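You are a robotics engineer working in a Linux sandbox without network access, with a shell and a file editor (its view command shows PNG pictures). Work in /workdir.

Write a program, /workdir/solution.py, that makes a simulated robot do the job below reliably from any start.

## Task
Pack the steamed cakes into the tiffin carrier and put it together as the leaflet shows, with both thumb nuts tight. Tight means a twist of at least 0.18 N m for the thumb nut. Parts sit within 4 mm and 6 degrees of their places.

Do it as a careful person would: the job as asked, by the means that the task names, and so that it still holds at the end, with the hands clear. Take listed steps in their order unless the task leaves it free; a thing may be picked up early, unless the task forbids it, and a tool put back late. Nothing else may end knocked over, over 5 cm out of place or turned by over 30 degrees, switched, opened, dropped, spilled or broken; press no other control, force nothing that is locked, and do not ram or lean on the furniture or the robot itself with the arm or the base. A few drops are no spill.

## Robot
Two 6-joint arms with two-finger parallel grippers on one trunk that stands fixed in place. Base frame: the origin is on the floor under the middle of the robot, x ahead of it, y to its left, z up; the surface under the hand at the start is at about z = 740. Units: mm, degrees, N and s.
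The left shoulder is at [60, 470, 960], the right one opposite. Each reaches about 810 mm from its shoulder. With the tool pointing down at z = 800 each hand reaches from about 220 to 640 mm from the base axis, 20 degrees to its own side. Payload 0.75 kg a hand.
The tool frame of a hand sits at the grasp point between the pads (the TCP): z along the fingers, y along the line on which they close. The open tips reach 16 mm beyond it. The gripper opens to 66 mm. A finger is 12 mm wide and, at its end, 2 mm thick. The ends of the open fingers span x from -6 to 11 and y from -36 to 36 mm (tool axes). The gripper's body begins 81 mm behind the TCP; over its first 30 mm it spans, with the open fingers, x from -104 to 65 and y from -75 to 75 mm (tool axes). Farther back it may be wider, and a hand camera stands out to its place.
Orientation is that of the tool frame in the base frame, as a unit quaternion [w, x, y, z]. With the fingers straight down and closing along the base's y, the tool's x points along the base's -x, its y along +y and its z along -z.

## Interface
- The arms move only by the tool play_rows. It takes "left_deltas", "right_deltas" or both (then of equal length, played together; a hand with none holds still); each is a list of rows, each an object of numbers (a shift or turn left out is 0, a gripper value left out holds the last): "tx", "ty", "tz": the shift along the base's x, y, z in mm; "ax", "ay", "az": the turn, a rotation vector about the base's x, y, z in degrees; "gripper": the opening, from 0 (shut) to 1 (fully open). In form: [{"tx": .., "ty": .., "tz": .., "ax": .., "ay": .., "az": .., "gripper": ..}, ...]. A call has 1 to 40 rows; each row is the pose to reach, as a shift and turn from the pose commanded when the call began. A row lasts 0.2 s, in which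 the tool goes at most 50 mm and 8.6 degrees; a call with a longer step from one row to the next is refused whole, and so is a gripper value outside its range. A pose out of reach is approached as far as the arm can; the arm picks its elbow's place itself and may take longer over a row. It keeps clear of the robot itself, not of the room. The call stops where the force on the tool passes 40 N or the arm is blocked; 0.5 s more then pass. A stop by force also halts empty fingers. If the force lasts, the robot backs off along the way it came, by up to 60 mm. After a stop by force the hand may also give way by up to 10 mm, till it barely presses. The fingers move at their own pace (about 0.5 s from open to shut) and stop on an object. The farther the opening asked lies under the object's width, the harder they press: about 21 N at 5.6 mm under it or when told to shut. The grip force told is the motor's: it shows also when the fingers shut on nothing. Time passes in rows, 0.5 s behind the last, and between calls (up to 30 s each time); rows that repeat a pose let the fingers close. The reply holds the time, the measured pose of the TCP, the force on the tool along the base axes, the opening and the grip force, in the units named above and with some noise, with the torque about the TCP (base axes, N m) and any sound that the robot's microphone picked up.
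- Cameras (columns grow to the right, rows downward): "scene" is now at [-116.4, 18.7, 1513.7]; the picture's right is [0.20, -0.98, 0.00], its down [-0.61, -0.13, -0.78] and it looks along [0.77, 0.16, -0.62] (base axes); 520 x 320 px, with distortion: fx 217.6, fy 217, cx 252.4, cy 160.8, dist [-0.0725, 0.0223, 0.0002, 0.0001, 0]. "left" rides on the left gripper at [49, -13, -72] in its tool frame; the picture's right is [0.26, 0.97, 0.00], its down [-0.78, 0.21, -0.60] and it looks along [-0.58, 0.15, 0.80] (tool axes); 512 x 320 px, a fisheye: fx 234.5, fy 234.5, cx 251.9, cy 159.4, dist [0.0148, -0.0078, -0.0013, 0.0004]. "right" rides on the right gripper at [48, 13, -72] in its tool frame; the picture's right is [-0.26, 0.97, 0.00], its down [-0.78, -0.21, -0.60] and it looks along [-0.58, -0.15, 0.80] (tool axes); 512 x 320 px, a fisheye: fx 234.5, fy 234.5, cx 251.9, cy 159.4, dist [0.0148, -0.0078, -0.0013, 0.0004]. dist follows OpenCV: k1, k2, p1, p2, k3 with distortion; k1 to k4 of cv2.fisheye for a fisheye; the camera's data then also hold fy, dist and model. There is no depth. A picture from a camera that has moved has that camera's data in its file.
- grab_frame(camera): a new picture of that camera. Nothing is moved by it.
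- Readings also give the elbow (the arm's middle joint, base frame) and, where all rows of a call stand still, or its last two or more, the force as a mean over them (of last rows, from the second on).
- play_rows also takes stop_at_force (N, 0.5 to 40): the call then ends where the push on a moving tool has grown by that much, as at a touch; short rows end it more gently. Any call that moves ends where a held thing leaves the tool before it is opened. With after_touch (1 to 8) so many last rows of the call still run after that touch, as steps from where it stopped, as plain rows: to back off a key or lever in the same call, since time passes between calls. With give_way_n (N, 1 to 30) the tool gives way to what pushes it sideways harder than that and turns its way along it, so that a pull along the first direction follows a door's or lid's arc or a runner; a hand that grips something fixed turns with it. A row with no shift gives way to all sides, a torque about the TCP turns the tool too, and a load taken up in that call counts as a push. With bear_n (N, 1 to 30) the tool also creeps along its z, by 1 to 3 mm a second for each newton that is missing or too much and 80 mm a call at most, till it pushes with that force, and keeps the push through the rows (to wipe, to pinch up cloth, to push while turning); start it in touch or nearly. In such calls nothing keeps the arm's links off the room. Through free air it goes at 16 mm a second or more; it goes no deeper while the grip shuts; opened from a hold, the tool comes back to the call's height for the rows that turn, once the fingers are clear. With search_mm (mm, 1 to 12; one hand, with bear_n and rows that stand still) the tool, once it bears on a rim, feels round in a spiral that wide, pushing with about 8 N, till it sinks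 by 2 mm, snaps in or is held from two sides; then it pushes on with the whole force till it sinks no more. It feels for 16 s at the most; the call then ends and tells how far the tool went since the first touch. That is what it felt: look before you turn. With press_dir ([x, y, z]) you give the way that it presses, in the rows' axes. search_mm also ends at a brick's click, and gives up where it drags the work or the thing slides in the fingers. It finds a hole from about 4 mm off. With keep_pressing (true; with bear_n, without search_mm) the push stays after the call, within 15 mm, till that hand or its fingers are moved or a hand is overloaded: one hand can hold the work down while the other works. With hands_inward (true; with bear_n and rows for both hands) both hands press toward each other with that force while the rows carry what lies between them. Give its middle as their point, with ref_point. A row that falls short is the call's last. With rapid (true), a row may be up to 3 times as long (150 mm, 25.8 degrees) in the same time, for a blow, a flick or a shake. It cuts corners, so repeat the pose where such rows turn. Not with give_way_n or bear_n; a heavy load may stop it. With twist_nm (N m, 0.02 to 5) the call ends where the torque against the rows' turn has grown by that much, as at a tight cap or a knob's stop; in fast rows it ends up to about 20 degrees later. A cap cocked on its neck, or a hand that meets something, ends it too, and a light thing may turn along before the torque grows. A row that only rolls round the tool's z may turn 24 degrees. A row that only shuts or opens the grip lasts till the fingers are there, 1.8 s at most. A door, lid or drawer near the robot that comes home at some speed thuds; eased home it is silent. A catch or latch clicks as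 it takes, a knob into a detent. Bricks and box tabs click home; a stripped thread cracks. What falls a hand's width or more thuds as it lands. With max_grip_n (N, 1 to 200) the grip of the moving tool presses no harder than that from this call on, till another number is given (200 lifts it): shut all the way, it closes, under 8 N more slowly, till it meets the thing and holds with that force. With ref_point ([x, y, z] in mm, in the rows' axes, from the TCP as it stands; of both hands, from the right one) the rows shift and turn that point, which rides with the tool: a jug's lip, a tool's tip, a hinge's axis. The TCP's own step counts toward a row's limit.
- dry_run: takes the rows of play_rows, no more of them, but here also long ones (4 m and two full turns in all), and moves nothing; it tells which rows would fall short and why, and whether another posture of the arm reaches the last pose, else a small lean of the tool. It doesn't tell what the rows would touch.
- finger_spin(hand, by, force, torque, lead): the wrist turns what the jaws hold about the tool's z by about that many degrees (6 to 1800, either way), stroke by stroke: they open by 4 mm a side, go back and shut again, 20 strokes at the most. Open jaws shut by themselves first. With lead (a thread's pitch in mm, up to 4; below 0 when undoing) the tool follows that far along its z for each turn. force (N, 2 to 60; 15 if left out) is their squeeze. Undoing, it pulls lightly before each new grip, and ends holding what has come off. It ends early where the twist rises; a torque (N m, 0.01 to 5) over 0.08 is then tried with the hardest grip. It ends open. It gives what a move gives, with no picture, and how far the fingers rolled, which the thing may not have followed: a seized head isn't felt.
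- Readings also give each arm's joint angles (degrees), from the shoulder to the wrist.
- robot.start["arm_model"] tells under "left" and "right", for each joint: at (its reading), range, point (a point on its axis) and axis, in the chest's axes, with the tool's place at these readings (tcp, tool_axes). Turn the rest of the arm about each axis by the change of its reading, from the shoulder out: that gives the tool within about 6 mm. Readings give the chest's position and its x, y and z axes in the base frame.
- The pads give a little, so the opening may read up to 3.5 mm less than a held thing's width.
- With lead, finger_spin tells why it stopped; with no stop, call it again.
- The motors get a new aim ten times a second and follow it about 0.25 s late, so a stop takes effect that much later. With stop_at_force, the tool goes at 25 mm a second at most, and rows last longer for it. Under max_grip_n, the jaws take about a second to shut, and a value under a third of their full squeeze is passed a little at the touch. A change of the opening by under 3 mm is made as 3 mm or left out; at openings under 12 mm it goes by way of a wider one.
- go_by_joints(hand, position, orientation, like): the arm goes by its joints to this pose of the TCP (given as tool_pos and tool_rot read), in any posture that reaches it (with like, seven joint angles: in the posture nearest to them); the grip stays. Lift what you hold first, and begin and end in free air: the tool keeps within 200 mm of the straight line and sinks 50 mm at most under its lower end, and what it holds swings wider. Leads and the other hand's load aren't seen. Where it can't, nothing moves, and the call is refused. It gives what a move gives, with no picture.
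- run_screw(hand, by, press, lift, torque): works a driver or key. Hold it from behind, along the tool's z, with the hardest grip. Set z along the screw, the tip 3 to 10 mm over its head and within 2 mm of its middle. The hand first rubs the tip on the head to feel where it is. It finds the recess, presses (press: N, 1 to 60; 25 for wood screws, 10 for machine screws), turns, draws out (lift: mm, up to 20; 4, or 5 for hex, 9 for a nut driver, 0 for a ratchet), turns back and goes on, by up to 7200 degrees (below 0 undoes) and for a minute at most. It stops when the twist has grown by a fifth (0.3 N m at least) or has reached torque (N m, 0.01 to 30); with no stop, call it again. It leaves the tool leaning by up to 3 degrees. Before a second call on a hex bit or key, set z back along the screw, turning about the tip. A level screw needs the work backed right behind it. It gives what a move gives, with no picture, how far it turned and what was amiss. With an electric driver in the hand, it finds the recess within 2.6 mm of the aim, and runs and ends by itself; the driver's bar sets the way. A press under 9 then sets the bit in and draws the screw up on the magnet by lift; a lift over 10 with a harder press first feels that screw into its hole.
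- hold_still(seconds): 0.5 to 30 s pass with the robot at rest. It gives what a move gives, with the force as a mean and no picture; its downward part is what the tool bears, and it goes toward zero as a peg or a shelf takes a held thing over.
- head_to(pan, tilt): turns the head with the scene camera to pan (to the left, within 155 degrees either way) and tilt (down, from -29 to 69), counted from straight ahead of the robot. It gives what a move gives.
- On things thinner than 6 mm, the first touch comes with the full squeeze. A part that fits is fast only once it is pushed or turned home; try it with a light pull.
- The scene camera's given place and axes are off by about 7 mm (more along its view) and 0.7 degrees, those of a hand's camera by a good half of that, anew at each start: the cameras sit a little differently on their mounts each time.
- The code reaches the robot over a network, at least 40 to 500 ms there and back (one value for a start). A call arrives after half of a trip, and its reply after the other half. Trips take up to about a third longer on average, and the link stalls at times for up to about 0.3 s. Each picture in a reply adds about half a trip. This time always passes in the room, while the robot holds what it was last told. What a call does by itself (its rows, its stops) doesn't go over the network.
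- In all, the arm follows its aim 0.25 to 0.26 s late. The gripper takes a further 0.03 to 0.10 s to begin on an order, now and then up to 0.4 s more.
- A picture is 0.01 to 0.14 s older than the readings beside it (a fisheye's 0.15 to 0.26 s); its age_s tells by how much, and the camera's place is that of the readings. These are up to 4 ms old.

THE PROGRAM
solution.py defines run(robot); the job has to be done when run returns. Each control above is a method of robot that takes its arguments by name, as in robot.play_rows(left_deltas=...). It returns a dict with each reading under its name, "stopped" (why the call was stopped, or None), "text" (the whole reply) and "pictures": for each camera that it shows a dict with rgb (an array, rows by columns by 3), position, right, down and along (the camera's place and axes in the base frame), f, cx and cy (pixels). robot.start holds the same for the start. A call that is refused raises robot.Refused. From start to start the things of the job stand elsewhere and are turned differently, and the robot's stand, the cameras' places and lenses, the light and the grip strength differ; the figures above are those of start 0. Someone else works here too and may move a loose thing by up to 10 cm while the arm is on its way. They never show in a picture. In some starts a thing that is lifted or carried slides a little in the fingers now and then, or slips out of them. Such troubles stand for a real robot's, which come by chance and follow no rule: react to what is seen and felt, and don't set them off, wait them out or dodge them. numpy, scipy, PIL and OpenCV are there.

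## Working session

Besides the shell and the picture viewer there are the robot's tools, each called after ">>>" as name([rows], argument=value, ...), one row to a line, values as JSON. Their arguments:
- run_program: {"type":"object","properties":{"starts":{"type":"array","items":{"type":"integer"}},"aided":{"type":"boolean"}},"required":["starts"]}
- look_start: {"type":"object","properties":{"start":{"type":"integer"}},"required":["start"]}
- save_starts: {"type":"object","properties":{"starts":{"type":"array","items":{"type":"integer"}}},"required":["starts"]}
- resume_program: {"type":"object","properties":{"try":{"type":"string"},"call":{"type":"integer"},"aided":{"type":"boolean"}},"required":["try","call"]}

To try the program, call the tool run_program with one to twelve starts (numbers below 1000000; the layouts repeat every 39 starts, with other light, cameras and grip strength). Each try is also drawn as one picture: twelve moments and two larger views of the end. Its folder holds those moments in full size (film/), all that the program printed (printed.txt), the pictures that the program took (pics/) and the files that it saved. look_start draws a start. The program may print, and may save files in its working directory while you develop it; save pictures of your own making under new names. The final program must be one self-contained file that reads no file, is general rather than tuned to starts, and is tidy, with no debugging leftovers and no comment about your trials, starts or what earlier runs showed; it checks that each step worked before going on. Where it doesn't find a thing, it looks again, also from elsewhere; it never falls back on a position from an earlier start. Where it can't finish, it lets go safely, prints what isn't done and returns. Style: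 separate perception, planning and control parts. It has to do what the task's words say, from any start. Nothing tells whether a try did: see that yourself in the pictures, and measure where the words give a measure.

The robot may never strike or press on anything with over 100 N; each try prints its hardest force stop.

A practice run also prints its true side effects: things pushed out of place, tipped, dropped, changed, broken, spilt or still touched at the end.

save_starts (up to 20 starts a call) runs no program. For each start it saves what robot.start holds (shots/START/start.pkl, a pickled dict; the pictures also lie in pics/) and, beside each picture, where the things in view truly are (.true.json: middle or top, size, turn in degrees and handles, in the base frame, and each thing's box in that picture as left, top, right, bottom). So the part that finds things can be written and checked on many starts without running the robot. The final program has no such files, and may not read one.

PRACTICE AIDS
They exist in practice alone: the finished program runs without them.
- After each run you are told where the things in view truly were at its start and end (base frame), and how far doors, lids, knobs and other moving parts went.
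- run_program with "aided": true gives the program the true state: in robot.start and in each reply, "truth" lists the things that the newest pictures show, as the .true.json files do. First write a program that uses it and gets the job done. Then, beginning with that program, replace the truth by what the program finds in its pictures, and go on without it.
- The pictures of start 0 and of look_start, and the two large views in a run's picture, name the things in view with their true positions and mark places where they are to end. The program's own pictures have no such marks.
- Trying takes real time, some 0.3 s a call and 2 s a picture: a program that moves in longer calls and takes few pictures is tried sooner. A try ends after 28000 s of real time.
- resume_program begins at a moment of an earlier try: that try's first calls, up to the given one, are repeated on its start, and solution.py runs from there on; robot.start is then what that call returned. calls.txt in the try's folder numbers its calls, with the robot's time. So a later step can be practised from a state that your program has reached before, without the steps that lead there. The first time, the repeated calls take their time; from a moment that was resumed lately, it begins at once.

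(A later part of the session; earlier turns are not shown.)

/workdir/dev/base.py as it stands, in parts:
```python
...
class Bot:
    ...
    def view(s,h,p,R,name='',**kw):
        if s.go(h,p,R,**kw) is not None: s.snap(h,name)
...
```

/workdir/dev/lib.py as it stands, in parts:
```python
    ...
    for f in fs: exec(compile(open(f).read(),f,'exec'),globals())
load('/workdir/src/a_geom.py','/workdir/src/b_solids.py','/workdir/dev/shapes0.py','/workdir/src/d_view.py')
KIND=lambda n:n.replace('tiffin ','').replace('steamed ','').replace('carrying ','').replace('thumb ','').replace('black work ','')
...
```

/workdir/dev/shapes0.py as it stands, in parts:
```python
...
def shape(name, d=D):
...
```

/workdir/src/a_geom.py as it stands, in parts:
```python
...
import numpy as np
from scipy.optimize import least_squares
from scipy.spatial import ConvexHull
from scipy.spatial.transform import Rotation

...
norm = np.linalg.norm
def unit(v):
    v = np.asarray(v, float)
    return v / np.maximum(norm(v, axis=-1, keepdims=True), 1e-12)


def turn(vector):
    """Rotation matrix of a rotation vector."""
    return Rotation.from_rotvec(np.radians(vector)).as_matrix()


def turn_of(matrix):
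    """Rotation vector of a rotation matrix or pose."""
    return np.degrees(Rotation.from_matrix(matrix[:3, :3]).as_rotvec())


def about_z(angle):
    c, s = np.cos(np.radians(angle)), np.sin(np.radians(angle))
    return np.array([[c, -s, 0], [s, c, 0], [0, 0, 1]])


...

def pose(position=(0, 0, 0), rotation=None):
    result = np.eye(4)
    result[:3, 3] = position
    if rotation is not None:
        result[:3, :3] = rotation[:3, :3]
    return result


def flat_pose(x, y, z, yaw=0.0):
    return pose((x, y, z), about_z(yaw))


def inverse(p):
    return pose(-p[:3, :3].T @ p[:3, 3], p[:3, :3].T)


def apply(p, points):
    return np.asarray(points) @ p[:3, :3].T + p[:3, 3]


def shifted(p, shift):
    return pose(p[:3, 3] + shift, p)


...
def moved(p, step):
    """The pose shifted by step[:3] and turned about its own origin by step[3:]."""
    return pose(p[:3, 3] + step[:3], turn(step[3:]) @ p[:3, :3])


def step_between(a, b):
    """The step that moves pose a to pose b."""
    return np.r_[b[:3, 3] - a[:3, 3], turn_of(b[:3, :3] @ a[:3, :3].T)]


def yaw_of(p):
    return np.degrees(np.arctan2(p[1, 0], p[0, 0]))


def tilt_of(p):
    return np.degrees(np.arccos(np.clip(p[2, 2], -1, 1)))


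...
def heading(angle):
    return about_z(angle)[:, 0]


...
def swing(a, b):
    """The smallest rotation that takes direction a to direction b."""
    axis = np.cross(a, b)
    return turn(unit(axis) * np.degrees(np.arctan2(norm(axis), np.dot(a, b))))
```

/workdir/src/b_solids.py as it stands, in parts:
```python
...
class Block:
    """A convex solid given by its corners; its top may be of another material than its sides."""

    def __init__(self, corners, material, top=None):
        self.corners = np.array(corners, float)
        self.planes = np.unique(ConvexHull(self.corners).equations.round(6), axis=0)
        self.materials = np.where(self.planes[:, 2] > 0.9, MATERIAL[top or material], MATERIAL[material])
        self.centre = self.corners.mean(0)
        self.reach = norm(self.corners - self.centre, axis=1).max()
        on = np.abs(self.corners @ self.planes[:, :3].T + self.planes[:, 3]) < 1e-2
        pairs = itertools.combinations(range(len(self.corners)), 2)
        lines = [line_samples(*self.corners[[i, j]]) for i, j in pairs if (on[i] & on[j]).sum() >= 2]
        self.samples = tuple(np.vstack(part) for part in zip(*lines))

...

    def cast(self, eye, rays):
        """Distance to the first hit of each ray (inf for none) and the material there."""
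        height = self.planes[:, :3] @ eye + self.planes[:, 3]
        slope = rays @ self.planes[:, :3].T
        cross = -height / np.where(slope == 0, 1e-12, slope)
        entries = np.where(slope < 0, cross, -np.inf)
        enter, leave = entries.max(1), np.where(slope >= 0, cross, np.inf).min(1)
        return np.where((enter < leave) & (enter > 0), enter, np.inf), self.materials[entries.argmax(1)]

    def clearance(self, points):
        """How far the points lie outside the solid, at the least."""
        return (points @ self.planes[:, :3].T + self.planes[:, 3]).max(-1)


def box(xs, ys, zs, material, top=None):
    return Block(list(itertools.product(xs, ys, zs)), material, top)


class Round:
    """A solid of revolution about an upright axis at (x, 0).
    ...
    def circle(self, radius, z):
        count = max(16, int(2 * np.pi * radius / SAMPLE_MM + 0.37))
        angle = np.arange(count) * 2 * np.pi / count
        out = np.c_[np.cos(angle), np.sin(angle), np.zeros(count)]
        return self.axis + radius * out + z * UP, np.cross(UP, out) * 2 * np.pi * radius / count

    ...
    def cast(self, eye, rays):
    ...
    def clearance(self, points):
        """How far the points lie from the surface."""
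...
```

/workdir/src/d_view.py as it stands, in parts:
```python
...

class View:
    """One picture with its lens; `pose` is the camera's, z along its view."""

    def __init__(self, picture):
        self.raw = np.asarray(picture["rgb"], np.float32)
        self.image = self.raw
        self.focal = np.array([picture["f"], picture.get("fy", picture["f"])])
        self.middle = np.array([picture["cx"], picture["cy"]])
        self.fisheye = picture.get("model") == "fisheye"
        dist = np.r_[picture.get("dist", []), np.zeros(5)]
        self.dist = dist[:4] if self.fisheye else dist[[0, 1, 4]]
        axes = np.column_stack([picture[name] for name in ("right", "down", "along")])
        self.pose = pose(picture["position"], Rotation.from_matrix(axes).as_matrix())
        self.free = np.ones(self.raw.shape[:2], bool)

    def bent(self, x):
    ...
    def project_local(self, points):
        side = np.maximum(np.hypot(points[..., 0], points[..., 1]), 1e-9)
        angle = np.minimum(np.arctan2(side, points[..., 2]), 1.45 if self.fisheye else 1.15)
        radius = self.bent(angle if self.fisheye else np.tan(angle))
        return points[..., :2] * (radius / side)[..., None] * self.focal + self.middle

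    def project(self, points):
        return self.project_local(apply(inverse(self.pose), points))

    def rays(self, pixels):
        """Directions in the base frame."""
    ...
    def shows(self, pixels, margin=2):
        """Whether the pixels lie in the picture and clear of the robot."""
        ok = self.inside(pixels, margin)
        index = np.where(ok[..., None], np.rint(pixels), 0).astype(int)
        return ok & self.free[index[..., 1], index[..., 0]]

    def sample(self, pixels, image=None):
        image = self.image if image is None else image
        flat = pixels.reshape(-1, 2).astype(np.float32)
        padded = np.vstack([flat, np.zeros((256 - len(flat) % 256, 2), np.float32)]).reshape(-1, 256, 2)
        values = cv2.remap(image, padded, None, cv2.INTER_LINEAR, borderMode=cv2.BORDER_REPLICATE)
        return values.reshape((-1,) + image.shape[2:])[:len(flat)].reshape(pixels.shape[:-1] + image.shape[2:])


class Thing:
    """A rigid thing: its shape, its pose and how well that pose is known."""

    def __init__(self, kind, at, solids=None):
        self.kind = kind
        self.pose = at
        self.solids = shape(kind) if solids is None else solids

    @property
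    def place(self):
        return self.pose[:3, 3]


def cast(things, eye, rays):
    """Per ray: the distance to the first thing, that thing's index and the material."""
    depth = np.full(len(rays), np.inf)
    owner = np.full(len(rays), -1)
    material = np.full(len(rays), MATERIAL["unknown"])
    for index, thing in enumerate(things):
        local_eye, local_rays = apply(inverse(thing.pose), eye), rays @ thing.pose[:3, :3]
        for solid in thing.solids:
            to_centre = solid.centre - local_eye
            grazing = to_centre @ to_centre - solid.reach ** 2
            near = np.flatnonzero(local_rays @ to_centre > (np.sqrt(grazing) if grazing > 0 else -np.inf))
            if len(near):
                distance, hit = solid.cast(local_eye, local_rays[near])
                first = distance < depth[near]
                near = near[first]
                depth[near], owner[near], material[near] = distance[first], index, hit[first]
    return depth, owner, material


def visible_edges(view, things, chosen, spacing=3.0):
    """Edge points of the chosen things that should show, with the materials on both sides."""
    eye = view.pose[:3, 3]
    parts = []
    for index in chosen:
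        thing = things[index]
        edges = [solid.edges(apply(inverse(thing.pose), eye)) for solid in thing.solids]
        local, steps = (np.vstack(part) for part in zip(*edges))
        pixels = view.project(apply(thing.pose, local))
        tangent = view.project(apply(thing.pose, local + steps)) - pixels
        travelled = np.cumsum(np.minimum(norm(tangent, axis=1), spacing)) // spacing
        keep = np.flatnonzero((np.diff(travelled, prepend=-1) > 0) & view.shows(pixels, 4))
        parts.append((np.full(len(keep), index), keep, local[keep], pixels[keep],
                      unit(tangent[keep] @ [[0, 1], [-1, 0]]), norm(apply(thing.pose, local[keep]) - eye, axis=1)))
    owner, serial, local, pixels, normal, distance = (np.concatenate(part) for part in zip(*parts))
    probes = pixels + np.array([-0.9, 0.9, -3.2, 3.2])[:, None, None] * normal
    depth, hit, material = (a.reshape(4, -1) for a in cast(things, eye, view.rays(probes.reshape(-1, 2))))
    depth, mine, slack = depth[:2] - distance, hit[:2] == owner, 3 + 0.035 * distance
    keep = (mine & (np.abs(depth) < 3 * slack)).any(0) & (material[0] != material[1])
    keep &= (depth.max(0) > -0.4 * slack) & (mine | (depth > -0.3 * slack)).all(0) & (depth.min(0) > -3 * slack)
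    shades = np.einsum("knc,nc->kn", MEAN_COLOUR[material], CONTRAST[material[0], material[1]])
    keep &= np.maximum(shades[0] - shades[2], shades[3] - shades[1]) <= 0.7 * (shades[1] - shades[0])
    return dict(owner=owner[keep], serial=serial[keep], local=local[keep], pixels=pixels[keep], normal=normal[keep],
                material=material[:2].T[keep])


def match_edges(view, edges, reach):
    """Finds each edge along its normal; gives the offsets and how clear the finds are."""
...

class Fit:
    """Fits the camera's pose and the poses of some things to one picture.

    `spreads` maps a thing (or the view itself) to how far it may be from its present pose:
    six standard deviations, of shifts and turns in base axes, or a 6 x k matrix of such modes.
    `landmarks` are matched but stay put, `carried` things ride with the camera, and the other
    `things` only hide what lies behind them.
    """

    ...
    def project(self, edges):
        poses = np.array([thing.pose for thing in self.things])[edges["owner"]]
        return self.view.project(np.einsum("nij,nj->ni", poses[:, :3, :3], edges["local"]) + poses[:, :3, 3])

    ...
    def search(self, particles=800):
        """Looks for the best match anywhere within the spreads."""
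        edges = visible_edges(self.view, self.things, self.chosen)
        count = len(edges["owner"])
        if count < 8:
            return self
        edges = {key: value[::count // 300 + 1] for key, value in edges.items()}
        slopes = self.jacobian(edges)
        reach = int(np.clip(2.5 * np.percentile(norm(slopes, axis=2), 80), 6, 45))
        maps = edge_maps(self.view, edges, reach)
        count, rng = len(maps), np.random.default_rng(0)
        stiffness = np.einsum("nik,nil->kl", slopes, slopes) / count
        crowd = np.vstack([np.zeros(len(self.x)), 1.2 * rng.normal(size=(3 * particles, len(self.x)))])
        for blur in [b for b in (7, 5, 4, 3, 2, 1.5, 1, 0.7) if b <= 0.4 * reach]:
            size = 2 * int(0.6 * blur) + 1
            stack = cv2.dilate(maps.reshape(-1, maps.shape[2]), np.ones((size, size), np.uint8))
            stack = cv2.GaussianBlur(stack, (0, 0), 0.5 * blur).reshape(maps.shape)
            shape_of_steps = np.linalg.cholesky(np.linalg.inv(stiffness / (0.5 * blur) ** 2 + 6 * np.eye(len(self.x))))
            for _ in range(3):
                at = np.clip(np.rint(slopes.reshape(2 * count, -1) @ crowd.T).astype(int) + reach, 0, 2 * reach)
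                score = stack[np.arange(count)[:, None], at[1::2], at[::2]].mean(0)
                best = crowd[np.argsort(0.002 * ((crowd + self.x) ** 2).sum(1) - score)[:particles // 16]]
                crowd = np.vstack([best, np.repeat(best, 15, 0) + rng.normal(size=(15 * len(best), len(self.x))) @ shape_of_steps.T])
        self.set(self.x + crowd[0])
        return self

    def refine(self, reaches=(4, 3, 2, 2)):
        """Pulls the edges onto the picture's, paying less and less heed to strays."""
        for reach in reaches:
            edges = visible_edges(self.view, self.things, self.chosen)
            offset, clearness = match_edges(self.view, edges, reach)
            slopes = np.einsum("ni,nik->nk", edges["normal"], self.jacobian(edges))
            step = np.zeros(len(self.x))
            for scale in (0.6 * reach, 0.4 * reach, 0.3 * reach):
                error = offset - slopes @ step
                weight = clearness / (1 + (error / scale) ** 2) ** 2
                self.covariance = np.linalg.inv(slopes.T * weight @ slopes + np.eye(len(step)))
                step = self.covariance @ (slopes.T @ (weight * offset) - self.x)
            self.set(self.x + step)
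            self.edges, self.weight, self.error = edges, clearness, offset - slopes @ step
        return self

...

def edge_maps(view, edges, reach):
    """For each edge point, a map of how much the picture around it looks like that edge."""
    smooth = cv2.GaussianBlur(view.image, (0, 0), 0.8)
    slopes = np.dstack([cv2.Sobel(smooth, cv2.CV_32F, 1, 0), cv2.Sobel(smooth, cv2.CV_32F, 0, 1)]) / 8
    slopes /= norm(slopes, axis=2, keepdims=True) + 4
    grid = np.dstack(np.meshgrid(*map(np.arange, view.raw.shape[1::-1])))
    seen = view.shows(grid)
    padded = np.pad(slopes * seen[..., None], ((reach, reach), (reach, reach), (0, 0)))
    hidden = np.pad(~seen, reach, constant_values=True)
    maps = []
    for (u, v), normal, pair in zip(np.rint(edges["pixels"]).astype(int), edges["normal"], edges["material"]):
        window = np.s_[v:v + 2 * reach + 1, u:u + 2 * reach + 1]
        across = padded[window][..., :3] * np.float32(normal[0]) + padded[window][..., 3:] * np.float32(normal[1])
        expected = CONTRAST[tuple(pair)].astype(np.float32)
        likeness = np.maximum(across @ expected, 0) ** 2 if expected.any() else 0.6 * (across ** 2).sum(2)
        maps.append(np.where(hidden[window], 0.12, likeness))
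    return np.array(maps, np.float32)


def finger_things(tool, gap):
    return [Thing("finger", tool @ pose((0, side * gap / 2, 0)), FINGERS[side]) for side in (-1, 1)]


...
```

```bash
cd /workdir; mkdir -p old; cp src/*.py dev/lib.py dev/shapes0.py old/
python - <<'E'
s=open('src/a_geom.py').read()
s=s.replace('from scipy.optimize import least_squares\nfrom scipy.spatial import ConvexHull\n','from scipy.spatial import ConvexHull, cKDTree\n')
a=s.index('def about_z'); b=s.index('def pose(')
s=s[:a]+'''def about(axis, angle):
    """Rotation matrices about the x, y or z axis (0, 1 or 2), for one angle or an array of them."""
    c, s = np.cos(np.radians(angle)), np.sin(np.radians(angle))
    i, j = (axis + 1) % 3, (axis + 2) % 3
    result = np.zeros(np.shape(angle) + (3, 3))
    result[..., axis, axis] = 1
    result[..., i, i], result[..., i, j], result[..., j, i], result[..., j, j] = c, -s, s, c
    return result


'''+s[b:]
s=s.replace('about_z(yaw)','about(2, yaw)').replace('about_z(angle)[:, 0]','about(2, angle)[..., 0]')
s+='''
def carry_matrix(lever):
    """Maps a small step of a body at one point to its step at a point that far off."""
    result = np.eye(6)
    result[:3, 3:] = np.radians(np.cross(lever, np.eye(3)))
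    return result


def root_of(covariance):
    """Columns whose outer products sum to the covariance."""
    values, vectors = np.linalg.eigh(covariance)
    return (vectors * np.sqrt(np.abs(values)))[:, values > 1e-8]


class Chain:
    """Kinematics of one arm. Its joints: waist, shoulder, elbow, forearm roll, wrist and tool roll."""

    UPPER_ARM, FOREARM, HAND = np.array([59.55, 0.0, 300.0]), 300.0, 199.8
    LOW = np.array([-120, -60, 31, -120, 14, -168])
    HIGH = np.array([120, 66, 160, 120, 122, 168])

    def __init__(self, shoulder):
        self.shoulder = np.asarray(shoulder, float)
        self.sign = -np.sign(self.shoulder[1]) * np.array([1, 0, 0, 1, 0, 1]) + [0, 1, 1, 0, 1, 0]

    def links(self, joints):
        """The rotation after each joint, and the places of the elbow, the wrist and the TCP."""
        turns = list(itertools.accumulate(map(about, (2, 1, 1, 2, 1, 2), self.sign * joints), np.matmul))
        elbow = self.shoulder + turns[1] @ self.UPPER_ARM
        wrist = elbow + self.FOREARM * turns[2][:, 2]
        return turns, elbow, wrist, wrist + self.HAND * turns[5][:, 2]

    def tool(self, joints):
        turns, _, _, tcp = self.links(joints)
        return pose(tcp, turns[5])

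    def jacobian(self, joints):
        turns, elbow, wrist, tcp = self.links(joints)
        axes = self.sign[:, None] * [t[:, k] for t, k in zip(turns, (2, 1, 1, 2, 1, 2))]
        levers = tcp - [self.shoulder, self.shoulder, elbow, wrist, wrist, wrist]
        return np.hstack([np.radians(np.cross(axes, levers)), axes]).T

    def joints(self, tool):
        """Joint angles for one pose or an array of poses; the arm is straight for one out of reach."""
        x, y, z = np.moveaxis(tool[..., :3, 3] - self.HAND * tool[..., :3, 2] - self.shoulder, -1, 0)
        upper, kink = norm(self.UPPER_ARM), np.arctan2(self.UPPER_ARM[0], self.UPPER_ARM[2])
        bend = np.arccos(np.clip((x * x + y * y + z * z - upper ** 2 - self.FOREARM ** 2)
                                 / (2 * upper * self.FOREARM), -1, 1))
        lift = np.arctan2(np.hypot(x, y), z) - np.arctan2(self.FOREARM * np.sin(bend),
                                                          upper + self.FOREARM * np.cos(bend))
        waist, shoulder, elbow = np.degrees([np.arctan2(y, x), lift - kink, bend + kink])
        rest = about(1, -shoulder - elbow) @ about(2, -waist) @ tool[..., :3, :3]
        wrist = np.degrees([np.arctan2(rest[..., 1, 2], rest[..., 0, 2]), np.arccos(np.clip(rest[..., 2, 2], -1, 1)),
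                            np.arctan2(rest[..., 2, 1], -rest[..., 2, 0])])
        return np.stack([waist, shoulder, elbow, *wrist], -1) * self.sign

    def slack(self, joints):
        """How far the joints are from the nearest end of their working ranges."""
        return np.minimum(joints - self.LOW, self.HIGH - joints).min(-1)

'''
open('src/a_geom.py','w').write(s)

s=open('src/b_solids.py').read()
s=s.replace('''        self.planes = np.unique(ConvexHull(self.corners).equations.round(6), axis=0)
''','''        self.hull = ConvexHull(self.corners)
        self.planes = np.unique(self.hull.equations.round(6), axis=0)
''')
a=s.index('    def clearance(self, points):\n        """How far the points lie outside'); b=s.index('def box(')
s=s[:a]+'''    def skin(self, spacing):
        """Points all over the surface."""
        parts = []
        for a, b, c in self.corners[self.hull.simplices]:
            count = int(max(norm(b - a), norm(c - a), norm(c - b)) / spacing) + 1
            shares = np.array([(i, j) for i in range(count + 1) for j in range(count + 1 - i)]) / count
            parts.append(a + shares @ [b - a, c - a])
        return np.vstack(parts)


'''+s[b:]
a=s.index('    def clearance(self, points):\n        """How far the points lie from')
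s=s[:a]+'''    def skin(self, spacing):
        parts = []
        for a, b in zip(zip(self.r, self.z), zip(self.r[1:], self.z[1:])):
            levels = np.linspace(a, b, int(np.hypot(b[0] - a[0], b[1] - a[1]) / spacing) + 2)
            parts += [self.circle(radius, z)[0] for radius, z in levels]
        return np.vstack(parts)


def skin_of(solids, spacing):
    """Points on the surface of some solids, about that far apart."""
    points = np.vstack([solid.skin(spacing) for solid in solids])
    return points[np.unique(np.rint(points / spacing), axis=0, return_index=True)[1]]

'''
open('src/b_solids.py','w').write(s)
E
cat > src/c_shapes.py <<'E'

# Red, green and blue beside a work board of grey 80, and how much the brightness varies.
COLOURS = {
    "unknown": (150, 150, 150, 0.5), "robot": (35, 35, 35, 0.3),
    "board": (80, 80, 80, 0.1), "board side": (35, 35, 35, 0.4), "table": (156, 129, 99, 0.1),
    "wood": (143, 101, 68, 0.15), "wood side": (56, 38, 26, 0.2),
    "knob": (134, 96, 67, 0.1), "knob side": (100, 69, 44, 0.15),
    "steel": (169, 169, 167, 0.2), "steel side": (30, 30, 30, 0.6), "hole": (50, 50, 48, 0.5),
    "rod": (80, 68, 58, 0.4), "thread": (171, 173, 169, 0.15),
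    "rim": (100, 110, 125, 0.25), "rim side": (28, 33, 50, 0.4), "enamel": (150, 146, 131, 0.15),
    "cover": (192, 193, 189, 0.15), "cover side": (125, 120, 105, 0.2),
    "ring": (175, 148, 80, 0.2), "ring side": (76, 65, 38, 0.2),
    "brass": (165, 131, 48, 0.25), "brass side": (48, 35, 9, 0.25), "cup": (106, 102, 93, 0.15),
    "green pan": (28, 68, 45, 0.15), "yellow pan": (112, 92, 34, 0.15), "pink pan": (116, 72, 77, 0.15),
    "green cake": (122, 168, 87, 0.1), "brown cake": (94, 66, 51, 0.1), "pink cake": (183, 135, 151, 0.1)}
MATERIAL = {name: index for index, name in enumerate(COLOURS)}

TABLE_Z, BOARD_Z, BOARD_HALF = 740.0, 749.0, np.array([420.0, 160.0])
SPAN = 76.0                                     # from the carrier's middle to each rod and lug hole
BASE_TOP, ROD_TOP, PLATE = 15.0, 187.0, 4.0     # PLATE: thickness of lugs, cover, feet and pan floors
PAN_HEIGHT, PAN_WALL, SEAT = 50.0, 61.4, 27.0   # radius of the wall's middle; offset of the ring seats
NUT_HEIGHT, CAKE_HEIGHT = 15.0, 38.0
SIDES = (-1, 1)


def lugs(inner, top):
    plates = [box((s * inner, s * 87), (-11, 11), (top - PLATE, top - 0.1), "steel side", "steel") for s in SIDES]
    return plates + [Round([(4.2, top, "hole"), (0, top, None)], s * SPAN) for s in SIDES]


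def pan_solids(colour):
    body = Round([(0, 0, colour), (61.6, 0, colour), (63.3, 47.4, "rim side"), (63.3, PAN_HEIGHT, "rim"),
                  (59.5, PAN_HEIGHT, "enamel"), (59.5, PLATE, "enamel"), (0, PLATE, None)])
    ring = [(23.6, PLATE, "ring side"), (23.6, 11, "ring"), (20, 11, "ring side"), (20, PLATE, None)]
    return [body] + [Round(ring, s * SEAT) for s in SIDES] + lugs(62.6, PAN_HEIGHT)


def cake_solids(colour):
    return [Round([(0, 0, "cup"), (17.4, 0, "cup"), (20.9, 22.7, colour), (21.7, 25.2, colour),
                   (20.3, 32.6, colour), (16.7, 36.6, colour), (0, CAKE_HEIGHT, None)])]


def gripper_solids(gap):
    """The two fingers, three pieces each, in the tool frame."""
    blade = [(8.4, -0.3, 16), (-1.6, -0.3, 16), (8.4, 0.5, 16), (-1.6, 0.5, 16), (-8.4, 9.3, -11.3),
             (19.9, 16.8, -32.8), (-6.7, 0.9, 1), (23.1, 20.5, -49.4), (23.1, 5.1, -49.4),
             (-25.1, 18.5, -57.2), (-25.1, 5.7, -57.2)]
    knuckle = [(17.9 + 10.1 * x, y, -51 + 10.1 * z) for x, z, _ in heading(np.arange(0, 360, 30)) for y in (6.9, 22.5)]
    root = list(itertools.product((-18.6, 21.2), (6.8, 22), (-85, -60.7)))
    return [Block((np.array(piece) + [0, gap / 2, 0]) * [1, s, 1], "robot")
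            for s in SIDES for piece in (blade, knuckle, root)]


SOLIDS = {
    "board": [box((-420, 420), (-160, 160), (-9, 0), "board side", "board")],
    "table": [box((-560, 560), (-190, 260), (-40, -9), "table")],
    "frame": [box((-94.3, 94.3), (-66.8, 66.8), (0, BASE_TOP), "wood side", "wood")] + [
        Round([(2.8, BASE_TOP, "rod"), (2.8, 171, "thread"), (2.7, 186, "thread"), (2, ROD_TOP, "thread"),
               (0, ROD_TOP, None)], s * SPAN) for s in SIDES],
    "cover": [Round([(0, 0, "cover"), (63.5, 0, "cover side"), (63.5, PLATE, "cover"), (10.3, PLATE, "knob side"),
                     (10.3, 22, "knob"), (0, 22, None)])] + lugs(62.6, PLATE),
    "handle": [box((-38, 38), (-8.2, 8.2), (43.8, 58), "knob side", "knob")] + lugs(35.2, PLATE) + [
        box((s * 35.5, s * 37.5), (-7.8, 7.8), (3, 46), "unknown") for s in SIDES],
    "nut": [Round([(0, 4, "brass side"), (12.8, 4, "brass side"), (12.8, NUT_HEIGHT, "brass"),
                   (3, NUT_HEIGHT, "hole"), (0, NUT_HEIGHT, None)])],
    **{kind: pan_solids(kind) for kind in ("green pan", "yellow pan", "pink pan")},
    **{kind: cake_solids(kind) for kind in ("green cake", "brown cake", "pink cake")}}

E
python - <<'E'
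s=open('/workdir/src/d_view.py').read()
s=s.replace('class View:\n    """One picture with its lens; `pose` is the camera\'s, z along its view."""\n\n    def __init__(self, picture):',
'''def camera_pose(picture):
    """Where the robot reads its camera to be; z runs along the view."""
    axes = np.column_stack([picture[name] for name in ("right", "down", "along")])
    return pose(picture["position"], Rotation.from_matrix(axes).as_matrix())


class View:
    """One picture with its lens, and the estimated pose of the camera that took it."""

    def __init__(self, picture, camera):''')
s=s.replace('''        axes = np.column_stack([picture[name] for name in ("right", "down", "along")])
        self.pose = pose(picture["position"], Rotation.from_matrix(axes).as_matrix())
        self.free = np.ones(self.raw.shape[:2], bool)
''','''        self.camera = camera
        self.grid = np.dstack(np.meshgrid(*map(np.arange, self.raw.shape[1::-1])))
        self.free = np.ones(self.raw.shape[:2], bool)

    @property
    def pose(self):
        return self.camera.pose
''')
a=s.index('class Thing:'); b=s.index('def cast(')
s=s[:a]+'''    def hide(self, outlines, margin):
        """Marks the pixels behind some convex bodies, each given by points on it."""
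        covered = np.zeros(self.free.shape, np.uint8)
        for points in outlines:
            local = apply(inverse(self.pose), points)
            if (local[:, 2] > 0).sum() > 2:
                pixels = np.rint(self.project_local(local[local[:, 2] > 0])).astype(np.int32)
                cv2.fillConvexPoly(covered, cv2.convexHull(pixels), 1)
        self.free &= cv2.dilate(covered, np.ones((2 * margin + 1,) * 2, np.uint8)) == 0


'''+s[b:]
s=s.replace('''pixels.shape[:-1] + image.shape[2:])


    def hide''','''pixels.shape[:-1] + image.shape[2:])

    def hide''')
s=s.replace('''        local_eye, local_rays = apply(inverse(thing.pose), eye), rays @ thing.pose[:3, :3]
''','''        at = thing.pose
        local_eye, local_rays = apply(inverse(at), eye), rays @ at[:3, :3]
''')
a=s.index('    for index in chosen:\n        thing = things[index]'); b=s.index('    probes = pixels')
s=s[:a]+'''    for thing in chosen:
        index, at = things.index(thing), thing.pose
        edges = [solid.edges(apply(inverse(at), eye)) for solid in thing.solids]
        piece = np.repeat(np.arange(len(edges)), [len(points) for points, _ in edges])
        local, steps = (np.vstack(part) for part in zip(*edges))
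        pixels = view.project(apply(at, local))
        tangent = view.project(apply(at, local + steps)) - pixels
        travelled = np.cumsum(np.minimum(norm(tangent, axis=1), spacing)) // spacing
        keep = np.flatnonzero((np.diff(travelled, prepend=-1) > 0) & view.shows(pixels, 4))
        parts.append((np.full(len(keep), index), 20 * index + piece[keep], local[keep], pixels[keep],
                      unit(tangent[keep] @ [[0, 1], [-1, 0]]), norm(apply(at, local[keep]) - eye, axis=1)))
    owner, piece, local, pixels, normal, distance = (np.concatenate(part) for part in zip(*parts))
'''+s[b:]
s=s.replace('serial=serial[keep]','piece=piece[keep]')
a=s.index('class Fit:'); b=s.index('def edge_maps'); c=s.index('def finger_things')
s=s[:a]+s[b:c]
s=s.replace('''    grid = np.dstack(np.meshgrid(*map(np.arange, view.raw.shape[1::-1])))
    seen = view.shows(grid)''','''    seen = view.shows(view.grid)''')
open('/workdir/src/d_view.py','w').write(s)
E
cat > src/e_belief.py <<'E'
class Node:
    """Something whose pose is estimated: it rides on a parent, or stands in the room if that is None."""

    def __init__(self, kind, local, parent=None):
        self.kind, self.local, self.parent = kind, local, parent
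        self.solids = SOLIDS.get(kind, [])
        self.slot = None

    @property
    def pose(self):
        return self.local if self.parent is None else self.parent.pose @ self.local

    @property
    def place(self):
        return self.pose[:3, 3]

    def nudged(self, local, step):
        return moved(local, step)

    def effect(self):
        """How a small step of the node, in its parent's axes, moves it in the room."""
        return np.eye(6) if self.parent is None else np.kron(np.eye(2), self.parent.pose[:3, :3])

    def rides_on(self, other):
        return self.parent is not None and (self.parent is other or self.parent.rides_on(other))


class Linkage(Node):
    """An arm's tool, known from the readings and the estimated errors of the six joint angles."""

    def __init__(self, chain):
        super().__init__("linkage", np.zeros(6))
        self.chain, self.joints, self.read = chain, None, None
        self.known = None, None, None

    @property
    def pose(self):
        if self.known[0] is not self.local or self.known[1] is not self.read:
            change = self.chain.tool(self.joints + self.local) @ inverse(self.chain.tool(self.joints))
            self.known = self.local, self.read, change @ self.read
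        return self.known[2]

    def nudged(self, local, step):
        return local + step

    def effect(self):
        return self.chain.jacobian(self.joints + self.local)


class Belief:
    """The nodes and the joint covariance of their errors, six numbers each: a Kalman filter."""

    def __init__(self):
        self.nodes = []
        self.covariance = np.zeros((0, 0))

    def add(self, node, spread):
        self.covariance = np.pad(self.covariance, (0, 6))
        node.slot = slice(6 * len(self.nodes), 6 * len(self.nodes) + 6)
        self.nodes.append(node)
        self.loosen(node, spread)
        return node

    def remove(self, node):
        for axis in (0, 1):
            self.covariance = np.delete(self.covariance, node.slot, axis)
        self.nodes.remove(node)
        for index, other in enumerate(self.nodes):
            other.slot = slice(6 * index, 6 * index + 6)

    def loosen(self, node, spread):
        """Adds doubt: six standard deviations of the node's own step, or a matrix of such steps."""
        modes = np.diag(spread) if np.ndim(spread) == 1 else spread
        self.covariance[node.slot, node.slot] += modes @ modes.T

    def fade(self, node, share):
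        """Keeps only a share of what the node's error has in common with its past."""
        self.covariance[node.slot] *= share
        self.covariance[:, node.slot] *= share

    def put(self, node, local, spread, parent=None):
        """Starts afresh on a node's pose."""
        node.local, node.parent = local, parent
        self.fade(node, 0)
        self.loosen(node, spread)

    def slope(self, node):
        """How the errors of all nodes move this one in the room."""
        result = np.zeros((6, len(self.covariance))) if node.parent is None else self.carried(node.parent, node.place)
        result[:, node.slot] = node.effect()
        return result

    def carried(self, node, point):
        """How the errors move a point that rides on the node."""
        return carry_matrix(point - node.place) @ self.slope(node)

    def attach(self, node, parent):
        """Lets the node ride on another parent from now on, where it is."""
        at, slope = node.pose, self.slope(node)
        node.parent = parent
        node.local = at if parent is None else inverse(parent.pose) @ at
        change = np.eye(len(self.covariance))
        change[node.slot] = node.effect().T @ (slope if parent is None else slope - self.carried(parent, at[:3, 3]))
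        self.covariance = change @ self.covariance @ change.T

    def doubt(self, node, other, point=None):
        """Standard deviations of where a point of one node is, and how it is turned, beside another."""
        point = node.place if point is None else point
        slope = self.carried(node, point) - self.carried(other, point)
        return np.sqrt(np.abs(np.diag(slope @ self.covariance @ slope.T)))

    def saved(self):
        return [node.local for node in self.nodes], self.covariance.copy()

    def restore(self, saved, steps=None):
        self.covariance = saved[1].copy()
        for node, local in zip(self.nodes, saved[0]):
            node.local = local if steps is None else node.nudged(local, steps[node.slot])


class Fit:
    """Corrects the belief by one picture, matching the edges of the chosen things.

    The other things only hide what lies behind them.
    """

    EDGES_PER_PIECE = 60    # the errors along one solid's edges do not average out beyond so many

    def __init__(self, belief, view, things, chosen):
        self.belief, self.view, self.things, self.chosen = belief, view, list(things), list(chosen)
        self.before = belief.saved()
        self.modes = root_of(belief.covariance)
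        self.x = np.zeros(self.modes.shape[1])
        self.spread = np.eye(len(self.x))
        self.edges, self.good = None, None

    def set(self, x):
        self.x = x
        self.belief.restore(self.before, self.modes @ x)

    def slopes(self, edges):
        """How each mode of the belief moves each edge point in the picture."""
        result = np.zeros((len(edges["owner"]), 2, len(self.x)))
        camera = self.view.camera
        for index in np.unique(edges["owner"]):
            thing, mine = self.things[index], edges["owner"] == index
            points = apply(thing.pose, edges["local"][mine])
            gains = (self.view.project(points[:, None] + 0.01 * np.eye(3)) - edges["pixels"][mine, None]) * 100
            gains = gains.transpose(0, 2, 1)
            gains = np.dstack([gains, np.radians(np.cross((points - thing.place)[:, None], gains))])
            result[mine] = gains @ ((self.belief.slope(thing) - self.belief.carried(camera, thing.place)) @ self.modes)
        return result

    def search(self, particles=800):
        """Looks for the best match anywhere within the belief's doubt."""
        edges = visible_edges(self.view, self.things, self.chosen)
        if len(edges["owner"]) < 8:
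            return self
        edges = {key: value[::len(value) // 300 + 1] for key, value in edges.items()}
        slopes = self.slopes(edges)
        reach = int(min(2.5 * np.percentile(norm(slopes, axis=2), 80), 45))
        if reach < 3:
            return self
        count, reach = len(slopes), max(reach, 6)
        stiffness, axes = np.linalg.eigh(np.einsum("nik,nil->kl", slopes, slopes) / count)
        main = np.flatnonzero(stiffness > min(0.5, stiffness[-1] / 2))[-9:]
        stiffness, axes = stiffness[main], axes[:, main]
        slopes = (slopes @ axes).reshape(2 * count, -1)
        maps, rng = edge_maps(self.view, edges, reach), np.random.default_rng(0)
        crowd = np.vstack([np.zeros(len(main)), 1.2 * rng.normal(size=(3 * particles, len(main)))])
        for blur in [b for b in (7, 5, 4, 3, 2, 1.5, 1, 0.7) if b <= 0.4 * reach]:
            size = 2 * int(0.6 * blur) + 1
            stack = cv2.dilate(maps.reshape(-1, maps.shape[2]), np.ones((size, size), np.uint8))
            stack = cv2.GaussianBlur(stack, (0, 0), 0.5 * blur).reshape(maps.shape)
            stride = 1 / np.sqrt(stiffness / (0.5 * blur) ** 2 + 6)
            for _ in range(3):
                at = np.clip(np.rint(slopes @ crowd.T).astype(int) + reach, 0, 2 * reach)
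                score = stack[np.arange(count)[:, None], at[1::2], at[::2]].mean(0)
                best = crowd[np.argsort(0.002 * ((crowd + self.x @ axes) ** 2).sum(1) - score)[:particles // 16]]
                crowd = np.repeat(best, 15, 0)
                crowd = np.vstack([best, crowd + stride * rng.normal(size=crowd.shape)])
        self.set(self.x + axes @ crowd[0])
        return self

    def refine(self, reaches=(4, 3, 2, 2)):
        """Pulls the edges onto the picture's, paying less and less heed to strays."""
        for reach in reaches:
            edges = visible_edges(self.view, self.things, self.chosen)
            offset, clearness = match_edges(self.view, edges, reach)
            slopes = np.einsum("ni,nik->nk", edges["normal"], self.slopes(edges))
            share = 1 / (1 + np.bincount(edges["piece"])[edges["piece"]] / self.EDGES_PER_PIECE)
            step = np.zeros(len(self.x))
            for scale in (0.6 * reach, 0.4 * reach, 0.3 * reach):
                weight = 2 * share * clearness / (1 + ((offset - slopes @ step) / scale) ** 2) ** 2
                self.spread = np.linalg.inv(slopes.T * weight @ slopes + np.eye(len(step)))
                step = self.spread @ (slopes.T @ (weight * offset) - self.x)
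            self.set(self.x + step)
            self.edges, self.good = edges, (clearness > 0.25) & (np.abs(offset - slopes @ step) < 1.3)
        return self

    def support(self, thing, *materials):
        """How many of a thing's edge points should show, and which share of them was found."""
        mine = self.edges["owner"] == self.things.index(thing)
        if materials:
            mine &= np.isin(self.edges["material"], [MATERIAL[m] for m in materials]).any(1)
        return mine.sum(), self.good[mine].sum() / max(mine.sum(), 1)

    def keep(self):
        self.belief.covariance = self.modes @ self.spread @ self.modes.T

    def undo(self):
        self.belief.restore(self.before)

E
```

```text
(no output)
```

```bash
cd /workdir; cat > src/h_control.py <<'E'

# ======================================================================================
# Control
# ======================================================================================

class Trouble(Exception):
    """A step did not work out."""


class Arm:
    """One arm: its estimated true pose, and moves that make up for the friction in its joints."""

    FRICTION = np.array([0.25, 0.4, 0.33, 0.15, 0.15, 0.2])     # how far a joint trails its aim
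    DRIFT = np.array([0.8, 0.8, 0.8, 0.15, 0.15, 0.15])         # what the joints' errors do not explain
    FULL_GAP = 66.0

    def __init__(self, rig, name):
        self.rig, self.name, belief, start = rig, name, rig.belief, rig.robot.start
        self.chain = Chain(np.add(start["chest position"], start["arm_model"][name]["point"][1]))
        usual = pose(self.chain.shoulder * [1, 0.4, 0] + [350, 0, 850], DOWN)
        errors = np.linalg.solve(self.chain.jacobian(self.chain.joints(usual)), np.diag([4, 4, 3, 3, 3, 3]))
        self.linkage = belief.add(Linkage(self.chain), errors)
        self.hand = belief.add(Node("hand", np.eye(4), self.linkage), self.DRIFT)
        self.gap, self.held = self.FULL_GAP, None
        self.update(start)
        self.told_mount = inverse(self.linkage.read) @ camera_pose(start["pictures"][name])
        self.camera = belief.add(Node("camera", self.told_mount, self.hand), [3, 3, 3.5, 0.2, 0.2, 0.2])

    @property
    def pose(self):
        return self.hand.pose

    def update(self, reply):
        joints = np.delete(reply[self.name + "_joint angles"], 2)
        w, *xyz = reply[self.name + "_tool_rot"]
        if self.linkage.joints is not None:
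            share = np.exp(-norm((joints - self.linkage.joints) / [40, 40, 60, 80, 80, 200]))
            self.hand.local = moved(np.eye(4), share * step_between(np.eye(4), self.hand.local))
            self.rig.belief.fade(self.hand, share)
            self.rig.belief.loosen(self.hand, self.DRIFT * np.sqrt(1 - share ** 2))
        self.linkage.joints = joints
        self.linkage.read = pose(reply[self.name + "_tool_pos"], Rotation.from_quat([*xyz, w]).as_matrix())
        self.gap = reply[self.name + "_finger_gap"]

    def joints_for(self, poses):
        """The joint readings at which the tool truly has these poses."""
        return self.chain.joints(np.asarray(poses) @ inverse(self.hand.local)) - self.linkage.local

    def slack(self, poses):
        return self.chain.slack(self.joints_for(poses))

    def play(self, rows, **options):
        return self.rig.call("play_rows", **{self.name + "_deltas": rows}, **options)

    def follow(self, poses, gap=None, **options):
        """Goes through the poses, one a row; tells why it stopped early, if it did."""
        first = self.joints_for(self.pose)
        joints = np.vstack([first, self.joints_for(poses)])
        push = np.zeros_like(joints)
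        for k in range(1, len(joints)):
            push[k] = np.clip(push[k - 1] + 6 * (joints[k] - joints[k - 1]), -self.FRICTION, self.FRICTION)
        aims = [self.chain.tool(q) for q in [*(joints + push), joints[-1] + push[-1], joints[-1]]]
        origin, rows = aims[0], []
        for index, aim in enumerate(aims[1:], 2):
            step = step_between(origin, aim)
            rows.append(dict(zip(("tx", "ty", "tz", "ax", "ay", "az"), map(float, step))))
            if gap is not None:
                rows[-1]["gripper"] = float(np.clip(gap / self.FULL_GAP, 0, 1))
            if len(rows) == 40 or norm(step[3:]) > 160 or index == len(aims):
                stopped = self.play(rows, **options)["stopped"]
                if stopped:
                    return stopped
                origin, rows = aim, []
        return None

    def move(self, target, pace=1.0, **options):
        """Goes straight to a nearby pose."""
        return self.follow(glide(self.pose, target, pace), **options)

    def settle(self, target, within=1.0, tries=4):
        """Corrects the pose in free air until it is that near, in mm and in half degrees."""
        for _ in range(tries):
            if norm(step_between(self.pose, target) * [1, 1, 0.5, 1, 1, 2]) < within:
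                break
            self.move(target)

    def grip(self, gap, force=200):
        self.play([{"gripper": float(np.clip(gap / self.FULL_GAP, 0, 1))}] * 2, max_grip_n=force)


class Rig:
    """The robot, with the belief about its arms kept up to date."""

    def __init__(self, robot):
        self.robot, self.belief = robot, Belief()
        self.left, self.right = self.arms = Arm(self, "left"), Arm(self, "right")
        self.reply = robot.start

    def other(self, arm):
        return self.right if arm is self.left else self.left

    def call(self, control, **arguments):
        self.reply = getattr(self.robot, control)(**arguments)
        for arm in self.arms:
            arm.update(self.reply)
        return self.reply

    def picture(self, name):
        return self.robot.grab_frame(camera=name)["pictures"][name]

E
cat > src/g_plan.py <<'E'

# ======================================================================================
# Planning
# ======================================================================================

DOWN = np.diag([-1.0, 1.0, -1.0])


def tool_turn(yaw, lean=0.0, roll=0.0):
    """The tool pointing down with its camera side at yaw + 180; a lean swings its body to that side."""
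    return about(2, yaw) @ about(1, -lean) @ about(0, roll) @ DOWN


def glide(a, b, pace=1.0, laps=0):
    """The poses of a straight move, one a row, starting and ending gently; laps adds turns about z."""
    change = b[:3, :3] @ a[:3, :3].T
    tip = swing(UP, change.T @ UP).T
    twist, tip = yaw_of(change @ tip.T) + 360 * laps, turn_of(tip)
    shift = b[:3, 3] - a[:3, 3]
    length = max(norm(shift) / 40, np.hypot(twist, norm(tip)) / 6.8) / pace
    count = int(length) + (3 if length > 1 else 1)
    speeds = np.minimum(np.minimum(np.arange(count), np.arange(count)[::-1]) + 0.6, 2) if count > 4 else np.ones(count)
    speeds = np.minimum(speeds, 1.3)
    return np.array([pose(a[:3, 3] + s * shift, about(2, s * twist) @ turn(s * tip) @ a[:3, :3])
                     for s in np.cumsum(speeds) / speeds.sum()])

E
cat > src/f_scene.py <<'E'

class Scene:
    """The things on the table, and the looks that keep their poses up to date."""

    def __init__(self, rig):
        self.rig, self.belief = rig, rig.belief
        self.things, self.gains = [], {}
        self.seen = {}

    def add(self, kind, at, spread, parent=None):
        self.things.append(self.belief.add(Node(kind, at, parent), spread))
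        return self.things[-1]

    def of_kind(self, kind):
        return [thing for thing in self.things if thing.kind == kind]

    def find_mount(self, arm, picture):
        """Places a hand's camera on its mount by the outlines of the fingers."""
        arm.hand.solids = gripper_solids(arm.gap)
        Fit(self.belief, View(picture, arm.camera), [arm.hand], [arm.hand]).search().refine().keep()

    def hand_view(self, arm, picture=None):
        picture = picture or self.rig.picture(arm.name)
        arm.linkage.read = camera_pose(picture) @ inverse(arm.told_mount)
        view = View(picture, arm.camera)
        view.hide([apply(arm.pose, solid.samples[0]) for solid in gripper_solids(arm.gap)], 3)
        self.balance(view, arm.name)
        return view

    def balance(self, view, name):
        """Scales the colours so that the work board is of its usual grey."""
        pixels = view.grid[4::8, 4::8].reshape(-1, 2)
        pixels = pixels[view.shows(pixels)]
        material = cast(self.things, view.pose[:3, 3], view.rays(pixels))[2]
        board = pixels[material == MATERIAL["board"]]
        if len(board) > 60:
            self.gains[name] = 80 / np.maximum(np.median(view.sample(board, view.raw), 0), 20)
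        view.image = view.raw * np.float32(self.gains.get(name, 0.8))

    def look(self, arm, *loose):
        """Takes a picture with a hand and corrects the belief; tells whether the loose things showed."""
        return self.register(self.hand_view(arm), loose)

    def register(self, view, loose=()):
        self.seen = {}
        firm = [thing for thing in self.things if thing not in loose and thing.kind != "table"]
        for _ in range(3):
            fit = Fit(self.belief, view, self.things, firm).search().refine()
            self.seen.update({thing: fit.support(thing) for thing in firm})
            astray = [thing for thing in firm if self.seen[thing][0] and self.seen[thing][1] < 0.45]
            if not astray or len(astray) == len(firm):
                break
            fit.undo()
            firm = [thing for thing in firm if thing not in astray]
        fit.undo() if astray else fit.keep()
        for thing in loose:
            fit = Fit(self.belief, view, self.things, [thing]).search().refine()
            self.seen[thing] = fit.support(thing)
            fit.keep() if self.shows(thing) else fit.undo()
        return all(map(self.shows, loose))

    def shows(self, thing):
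        count, share = self.seen.get(thing, (0, 0))
        return count >= 12 and share > 0.55

E
cat > dev/debug.py <<'E'

# ---------------- dev only ----------------
import pickle, time
np.set_printoptions(linewidth=220,suppress=True,precision=1)
KIND=lambda n:n.replace('tiffin ','').replace('steamed ','').replace('carrying ','').replace('thumb ','').replace('black work ','')
class Tap:
    """records calls"""
    def __init__(s,robot): s._r=robot; s.start=robot.start; s.Refused=robot.Refused; s.log=[]; s.n=0; s.truth=robot.start.get('truth')
    def __getattr__(s,k):
        if k.startswith('__'): raise AttributeError(k)
        f=getattr(s._r,k)
        def g(**a):
            r=f(**a); s.n+=1; s.log.append((k,a,r)); s.truth=r.get('truth') or s.truth
            if r.get('stopped'): print(f'  [{s.n}] stopped:',r['stopped'])
            for w in('thud','click','crack','sound','heard'):
                if w in r.get('text',''): print(f'  [{s.n}] SOUND',[l for l in r['text'].split('\n') if w in l]); break
            return r
        return g
    def save(s): pickle.dump(dict(start=s.start,log=s.log),open('log.pkl','wb'))
def overlay(view,things,scale=2):
    im=cv2.resize(np.clip(view.raw,0,255).astype(np.uint8)[...,::-1],None,fx=scale,fy=scale,interpolation=cv2.INTER_CUBIC)
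    e=visible_edges(view,things,[t for t in things if t.kind!='table']); off,cl=match_edges(view,e,2)
    for p,o,c in zip(e['pixels'],off,cl):
        cv2.circle(im,tuple(np.rint(((p+.5)*scale-.5)*4).astype(int)),int(scale*1.6),(0,255,0) if c>.25 and abs(o)<1.3 else (0,0,255),-1,cv2.LINE_AA,2)
    return im
_register=Scene.register
def register(self,view,loose=()):
    t0=time.time(); r=_register(self,view,loose); n=self.rig.robot.n
    if DRAW: cv2.imwrite(f'o{n:04d}.jpg',overlay(view,self.things),[1,88])
    bad=[(t.kind,int(c),round(float(s),2)) for t,(c,s) in self.seen.items() if c>8 and s<.55]
    print(f'  [{n}] look {time.time()-t0:.1f}s',[(t.kind,int(self.seen[t][0]),round(float(self.seen[t][1]),2)) for t in loose if t in self.seen],'BAD '+str(bad) if bad else '')
    return r
Scene.register=register; DRAW=True
def from_truth(scene,truth):
    seen=set()
    for t in truth:
        k=KIND(t['name'])
        if k not in SOLIDS or (k,tuple(t['centre'])) in seen: continue
        seen.add((k,tuple(t['centre'])))
        if t.get('tilt'): continue
        yaw=0 if k=='nut' or 'cake' in k else 1
        n=scene.add(k,flat_pose(*t['centre'][:2],t['foot_top_z'][0] if k!='board' else 749,t['yaw']),[1,1,0,0,0,yaw*.5] if k!='board' else [.3,.3,0,0,0,.3])
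        if k=='board': scene.add('table',np.eye(4),np.zeros(6),n)
def show(p): return f'{p[:3,3]} yaw {yaw_of(p):.1f} tilt {min(tilt_of(p),180-tilt_of(p)):.1f}'
def go(arm,target,**k):
    for laps in(0,1,-1):
        P=glide(arm.pose,target,k.get('pace',1),laps); q=arm.joints_for(P)
        if np.abs(np.diff(q,axis=0)).max(initial=0)<60 and arm.chain.slack(q).min()>-4: break
    else: print('NO WAY',show(target),arm.joints_for(target)); return 'no way'
    k.pop('pace',0); return arm.follow(P,**k)
def aided_start(robot):
    robot=Tap(robot); rig=Rig(robot); sc=Scene(rig); from_truth(sc,robot.start['truth'])
    for a in rig.arms: sc.find_mount(a,robot.start['pictures'][a.name])
    for a in rig.arms: sc.register(sc.hand_view(a,robot.start['pictures'][a.name]))
    return robot,rig,sc
E
cat > dev/mk.sh <<'E'
#!/bin/bash
cd /workdir; cat src/*.py "$@" > solution.py
E
chmod +x dev/mk.sh
cat > dev/lib.py <<'E'
import sys,pickle,json,glob,os
for f in sorted(glob.glob('/workdir/src/*.py'))+['/workdir/dev/debug.py']: exec(compile(open(f).read(),f,'exec'),globals())
def layout(s):
    return sum([json.load(open(f'/workdir/shots/{s}/pics/000_{c}.true.json'))['things'] for c in('scene','left','right')],[])
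class Still:
    Refused=Exception
    def __init__(s,n): s.start=pickle.load(open(f'/workdir/shots/{n}/start.pkl','rb')); s.start['truth']=layout(n)
def sheet(ims,cols,name='/workdir/v/a.png'):
    ims=list(ims)
    while len(ims)%cols: ims.append(ims[0]*0)
    cv2.imwrite(name,np.vstack([np.hstack(ims[i:i+cols]) for i in range(0,len(ims),cols)]))
E
cat > dev/t1.py <<'E'
import sys; sys.path.insert(0,'dev')
import lib; from lib import *
os.chdir('v')
for s in (0,5,15):
    robot,rig,sc=aided_start(Still(s))
    for a in rig.arms: print(a.linkage.local,a.camera.local[:3,3],step_between(a.linkage.read,a.pose),np.abs(a.chain.tool(a.chain.joints(a.pose))-a.pose).max(),a.chain.joints(a.linkage.read)-a.linkage.joints)
a=pose((0,0,0),tool_turn(10,30)); b=pose((100,0,0),tool_turn(150,5,10))
for l in(0,-1):
    P=glide(a,b,1,l); print(len(P),np.abs(P[-1]-b).max(),[round(norm(step_between(x,y)[3:]),1) for x,y in zip([a,*P],P)][:6])
for d in (10,39,41,79,81,119,121,400): print(d,np.diff(np.r_[0,glide(a,shifted(a,[d,0,0]))[:,0,3]]))
E
python dev/t1.py
```

```text
  [0] look 0.3s [] 
  [0] look 0.3s [] 
[ 2.   0.4 -0.9 -4.8  0.3  0.3] [ 44.3 -13.6 -75.6] [ 2.6 -1.6  2.   2.2 -4.3 -1.2] 5.684341886080802e-14 [ 0.1 -0.   0.  -0.  -0.1  0.1]
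[ 1.6 -1.   1.2 -1.3 -2.8 -6.5] [ 44.4   8.7 -68. ] [-3.   7.6  0.6  1.1 -2.6  8.1] 2.2737367544323206e-13 [-0.1 -0.  -0.  -0.1  0.   0.1]
  [0] look 0.3s [] 
  [0] look 0.2s [] 
[-0.3  0.2 -0.9  0.5  1.4  2.7] [ 51.7 -16.2 -77.6] [-0.7  1.3  3.5  0.3  0.8  3. ] 4.440892098500626e-16 [ 0.  -0.1  0.1 -0.1 -0.1  0. ]
[ 1.8  1.7 -2.3 -5.6  2.4  2.5] [ 49.1  11.5 -77.4] [ 6.7 -2.5  1.3 -4.8 -3.4 -1.3] 2.2737367544323206e-13 [ 0.1  0.1 -0.2 -0.1  0.1  0. ]
  [0] look 0.3s [] BAD [('green cake', 34, 0.47)]
  [0] look 0.3s [] 
[ 0.3 -0.5  0.4 -0.  -0.8 -5.3] [ 47.8 -11.  -73.2] [-1.1 -1.8  1.1 -0.7 -0.5 -5.6] 8.526512829121202e-14 [-0.   0.  -0.1 -0.   0.  -0.1]
[-1.8  1.6 -2.9  1.7  5.3 -3.8] [ 42.1  12.5 -69.5] [ 1.1 -9.9  4.3 -1.9  4.   2.2] 2.2737367544323206e-13 [ 0.  -0.  -0.1 -0.1  0.   0.1]
24 2.842170943040401e-14 [np.float64(2.9), np.float64(6.3), np.float64(6.3), np.float64(6.3), np.float64(6.3), np.float64(6.3)]
35 2.842170943040401e-14 [np.float64(3.0), np.float64(6.4), np.float64(6.4), np.float64(6.4), np.float64(6.4), np.float64(6.4)]
10 [10.]
39 [39.]
41 [10.2 10.2 10.2 10.2]
79 [19.8 19.8 19.8 19.8]
81 [ 9.5 20.6 20.6 20.6  9.5]
119 [14.  30.3 30.3 30.3 14. ]
121 [11.3 24.6 24.6 24.6 24.6 11.3]
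400 [15.5 33.5 33.5 33.5 33.5 33.5 33.5 33.5 33.5 33.5 33.5 33.5 15.5]
```

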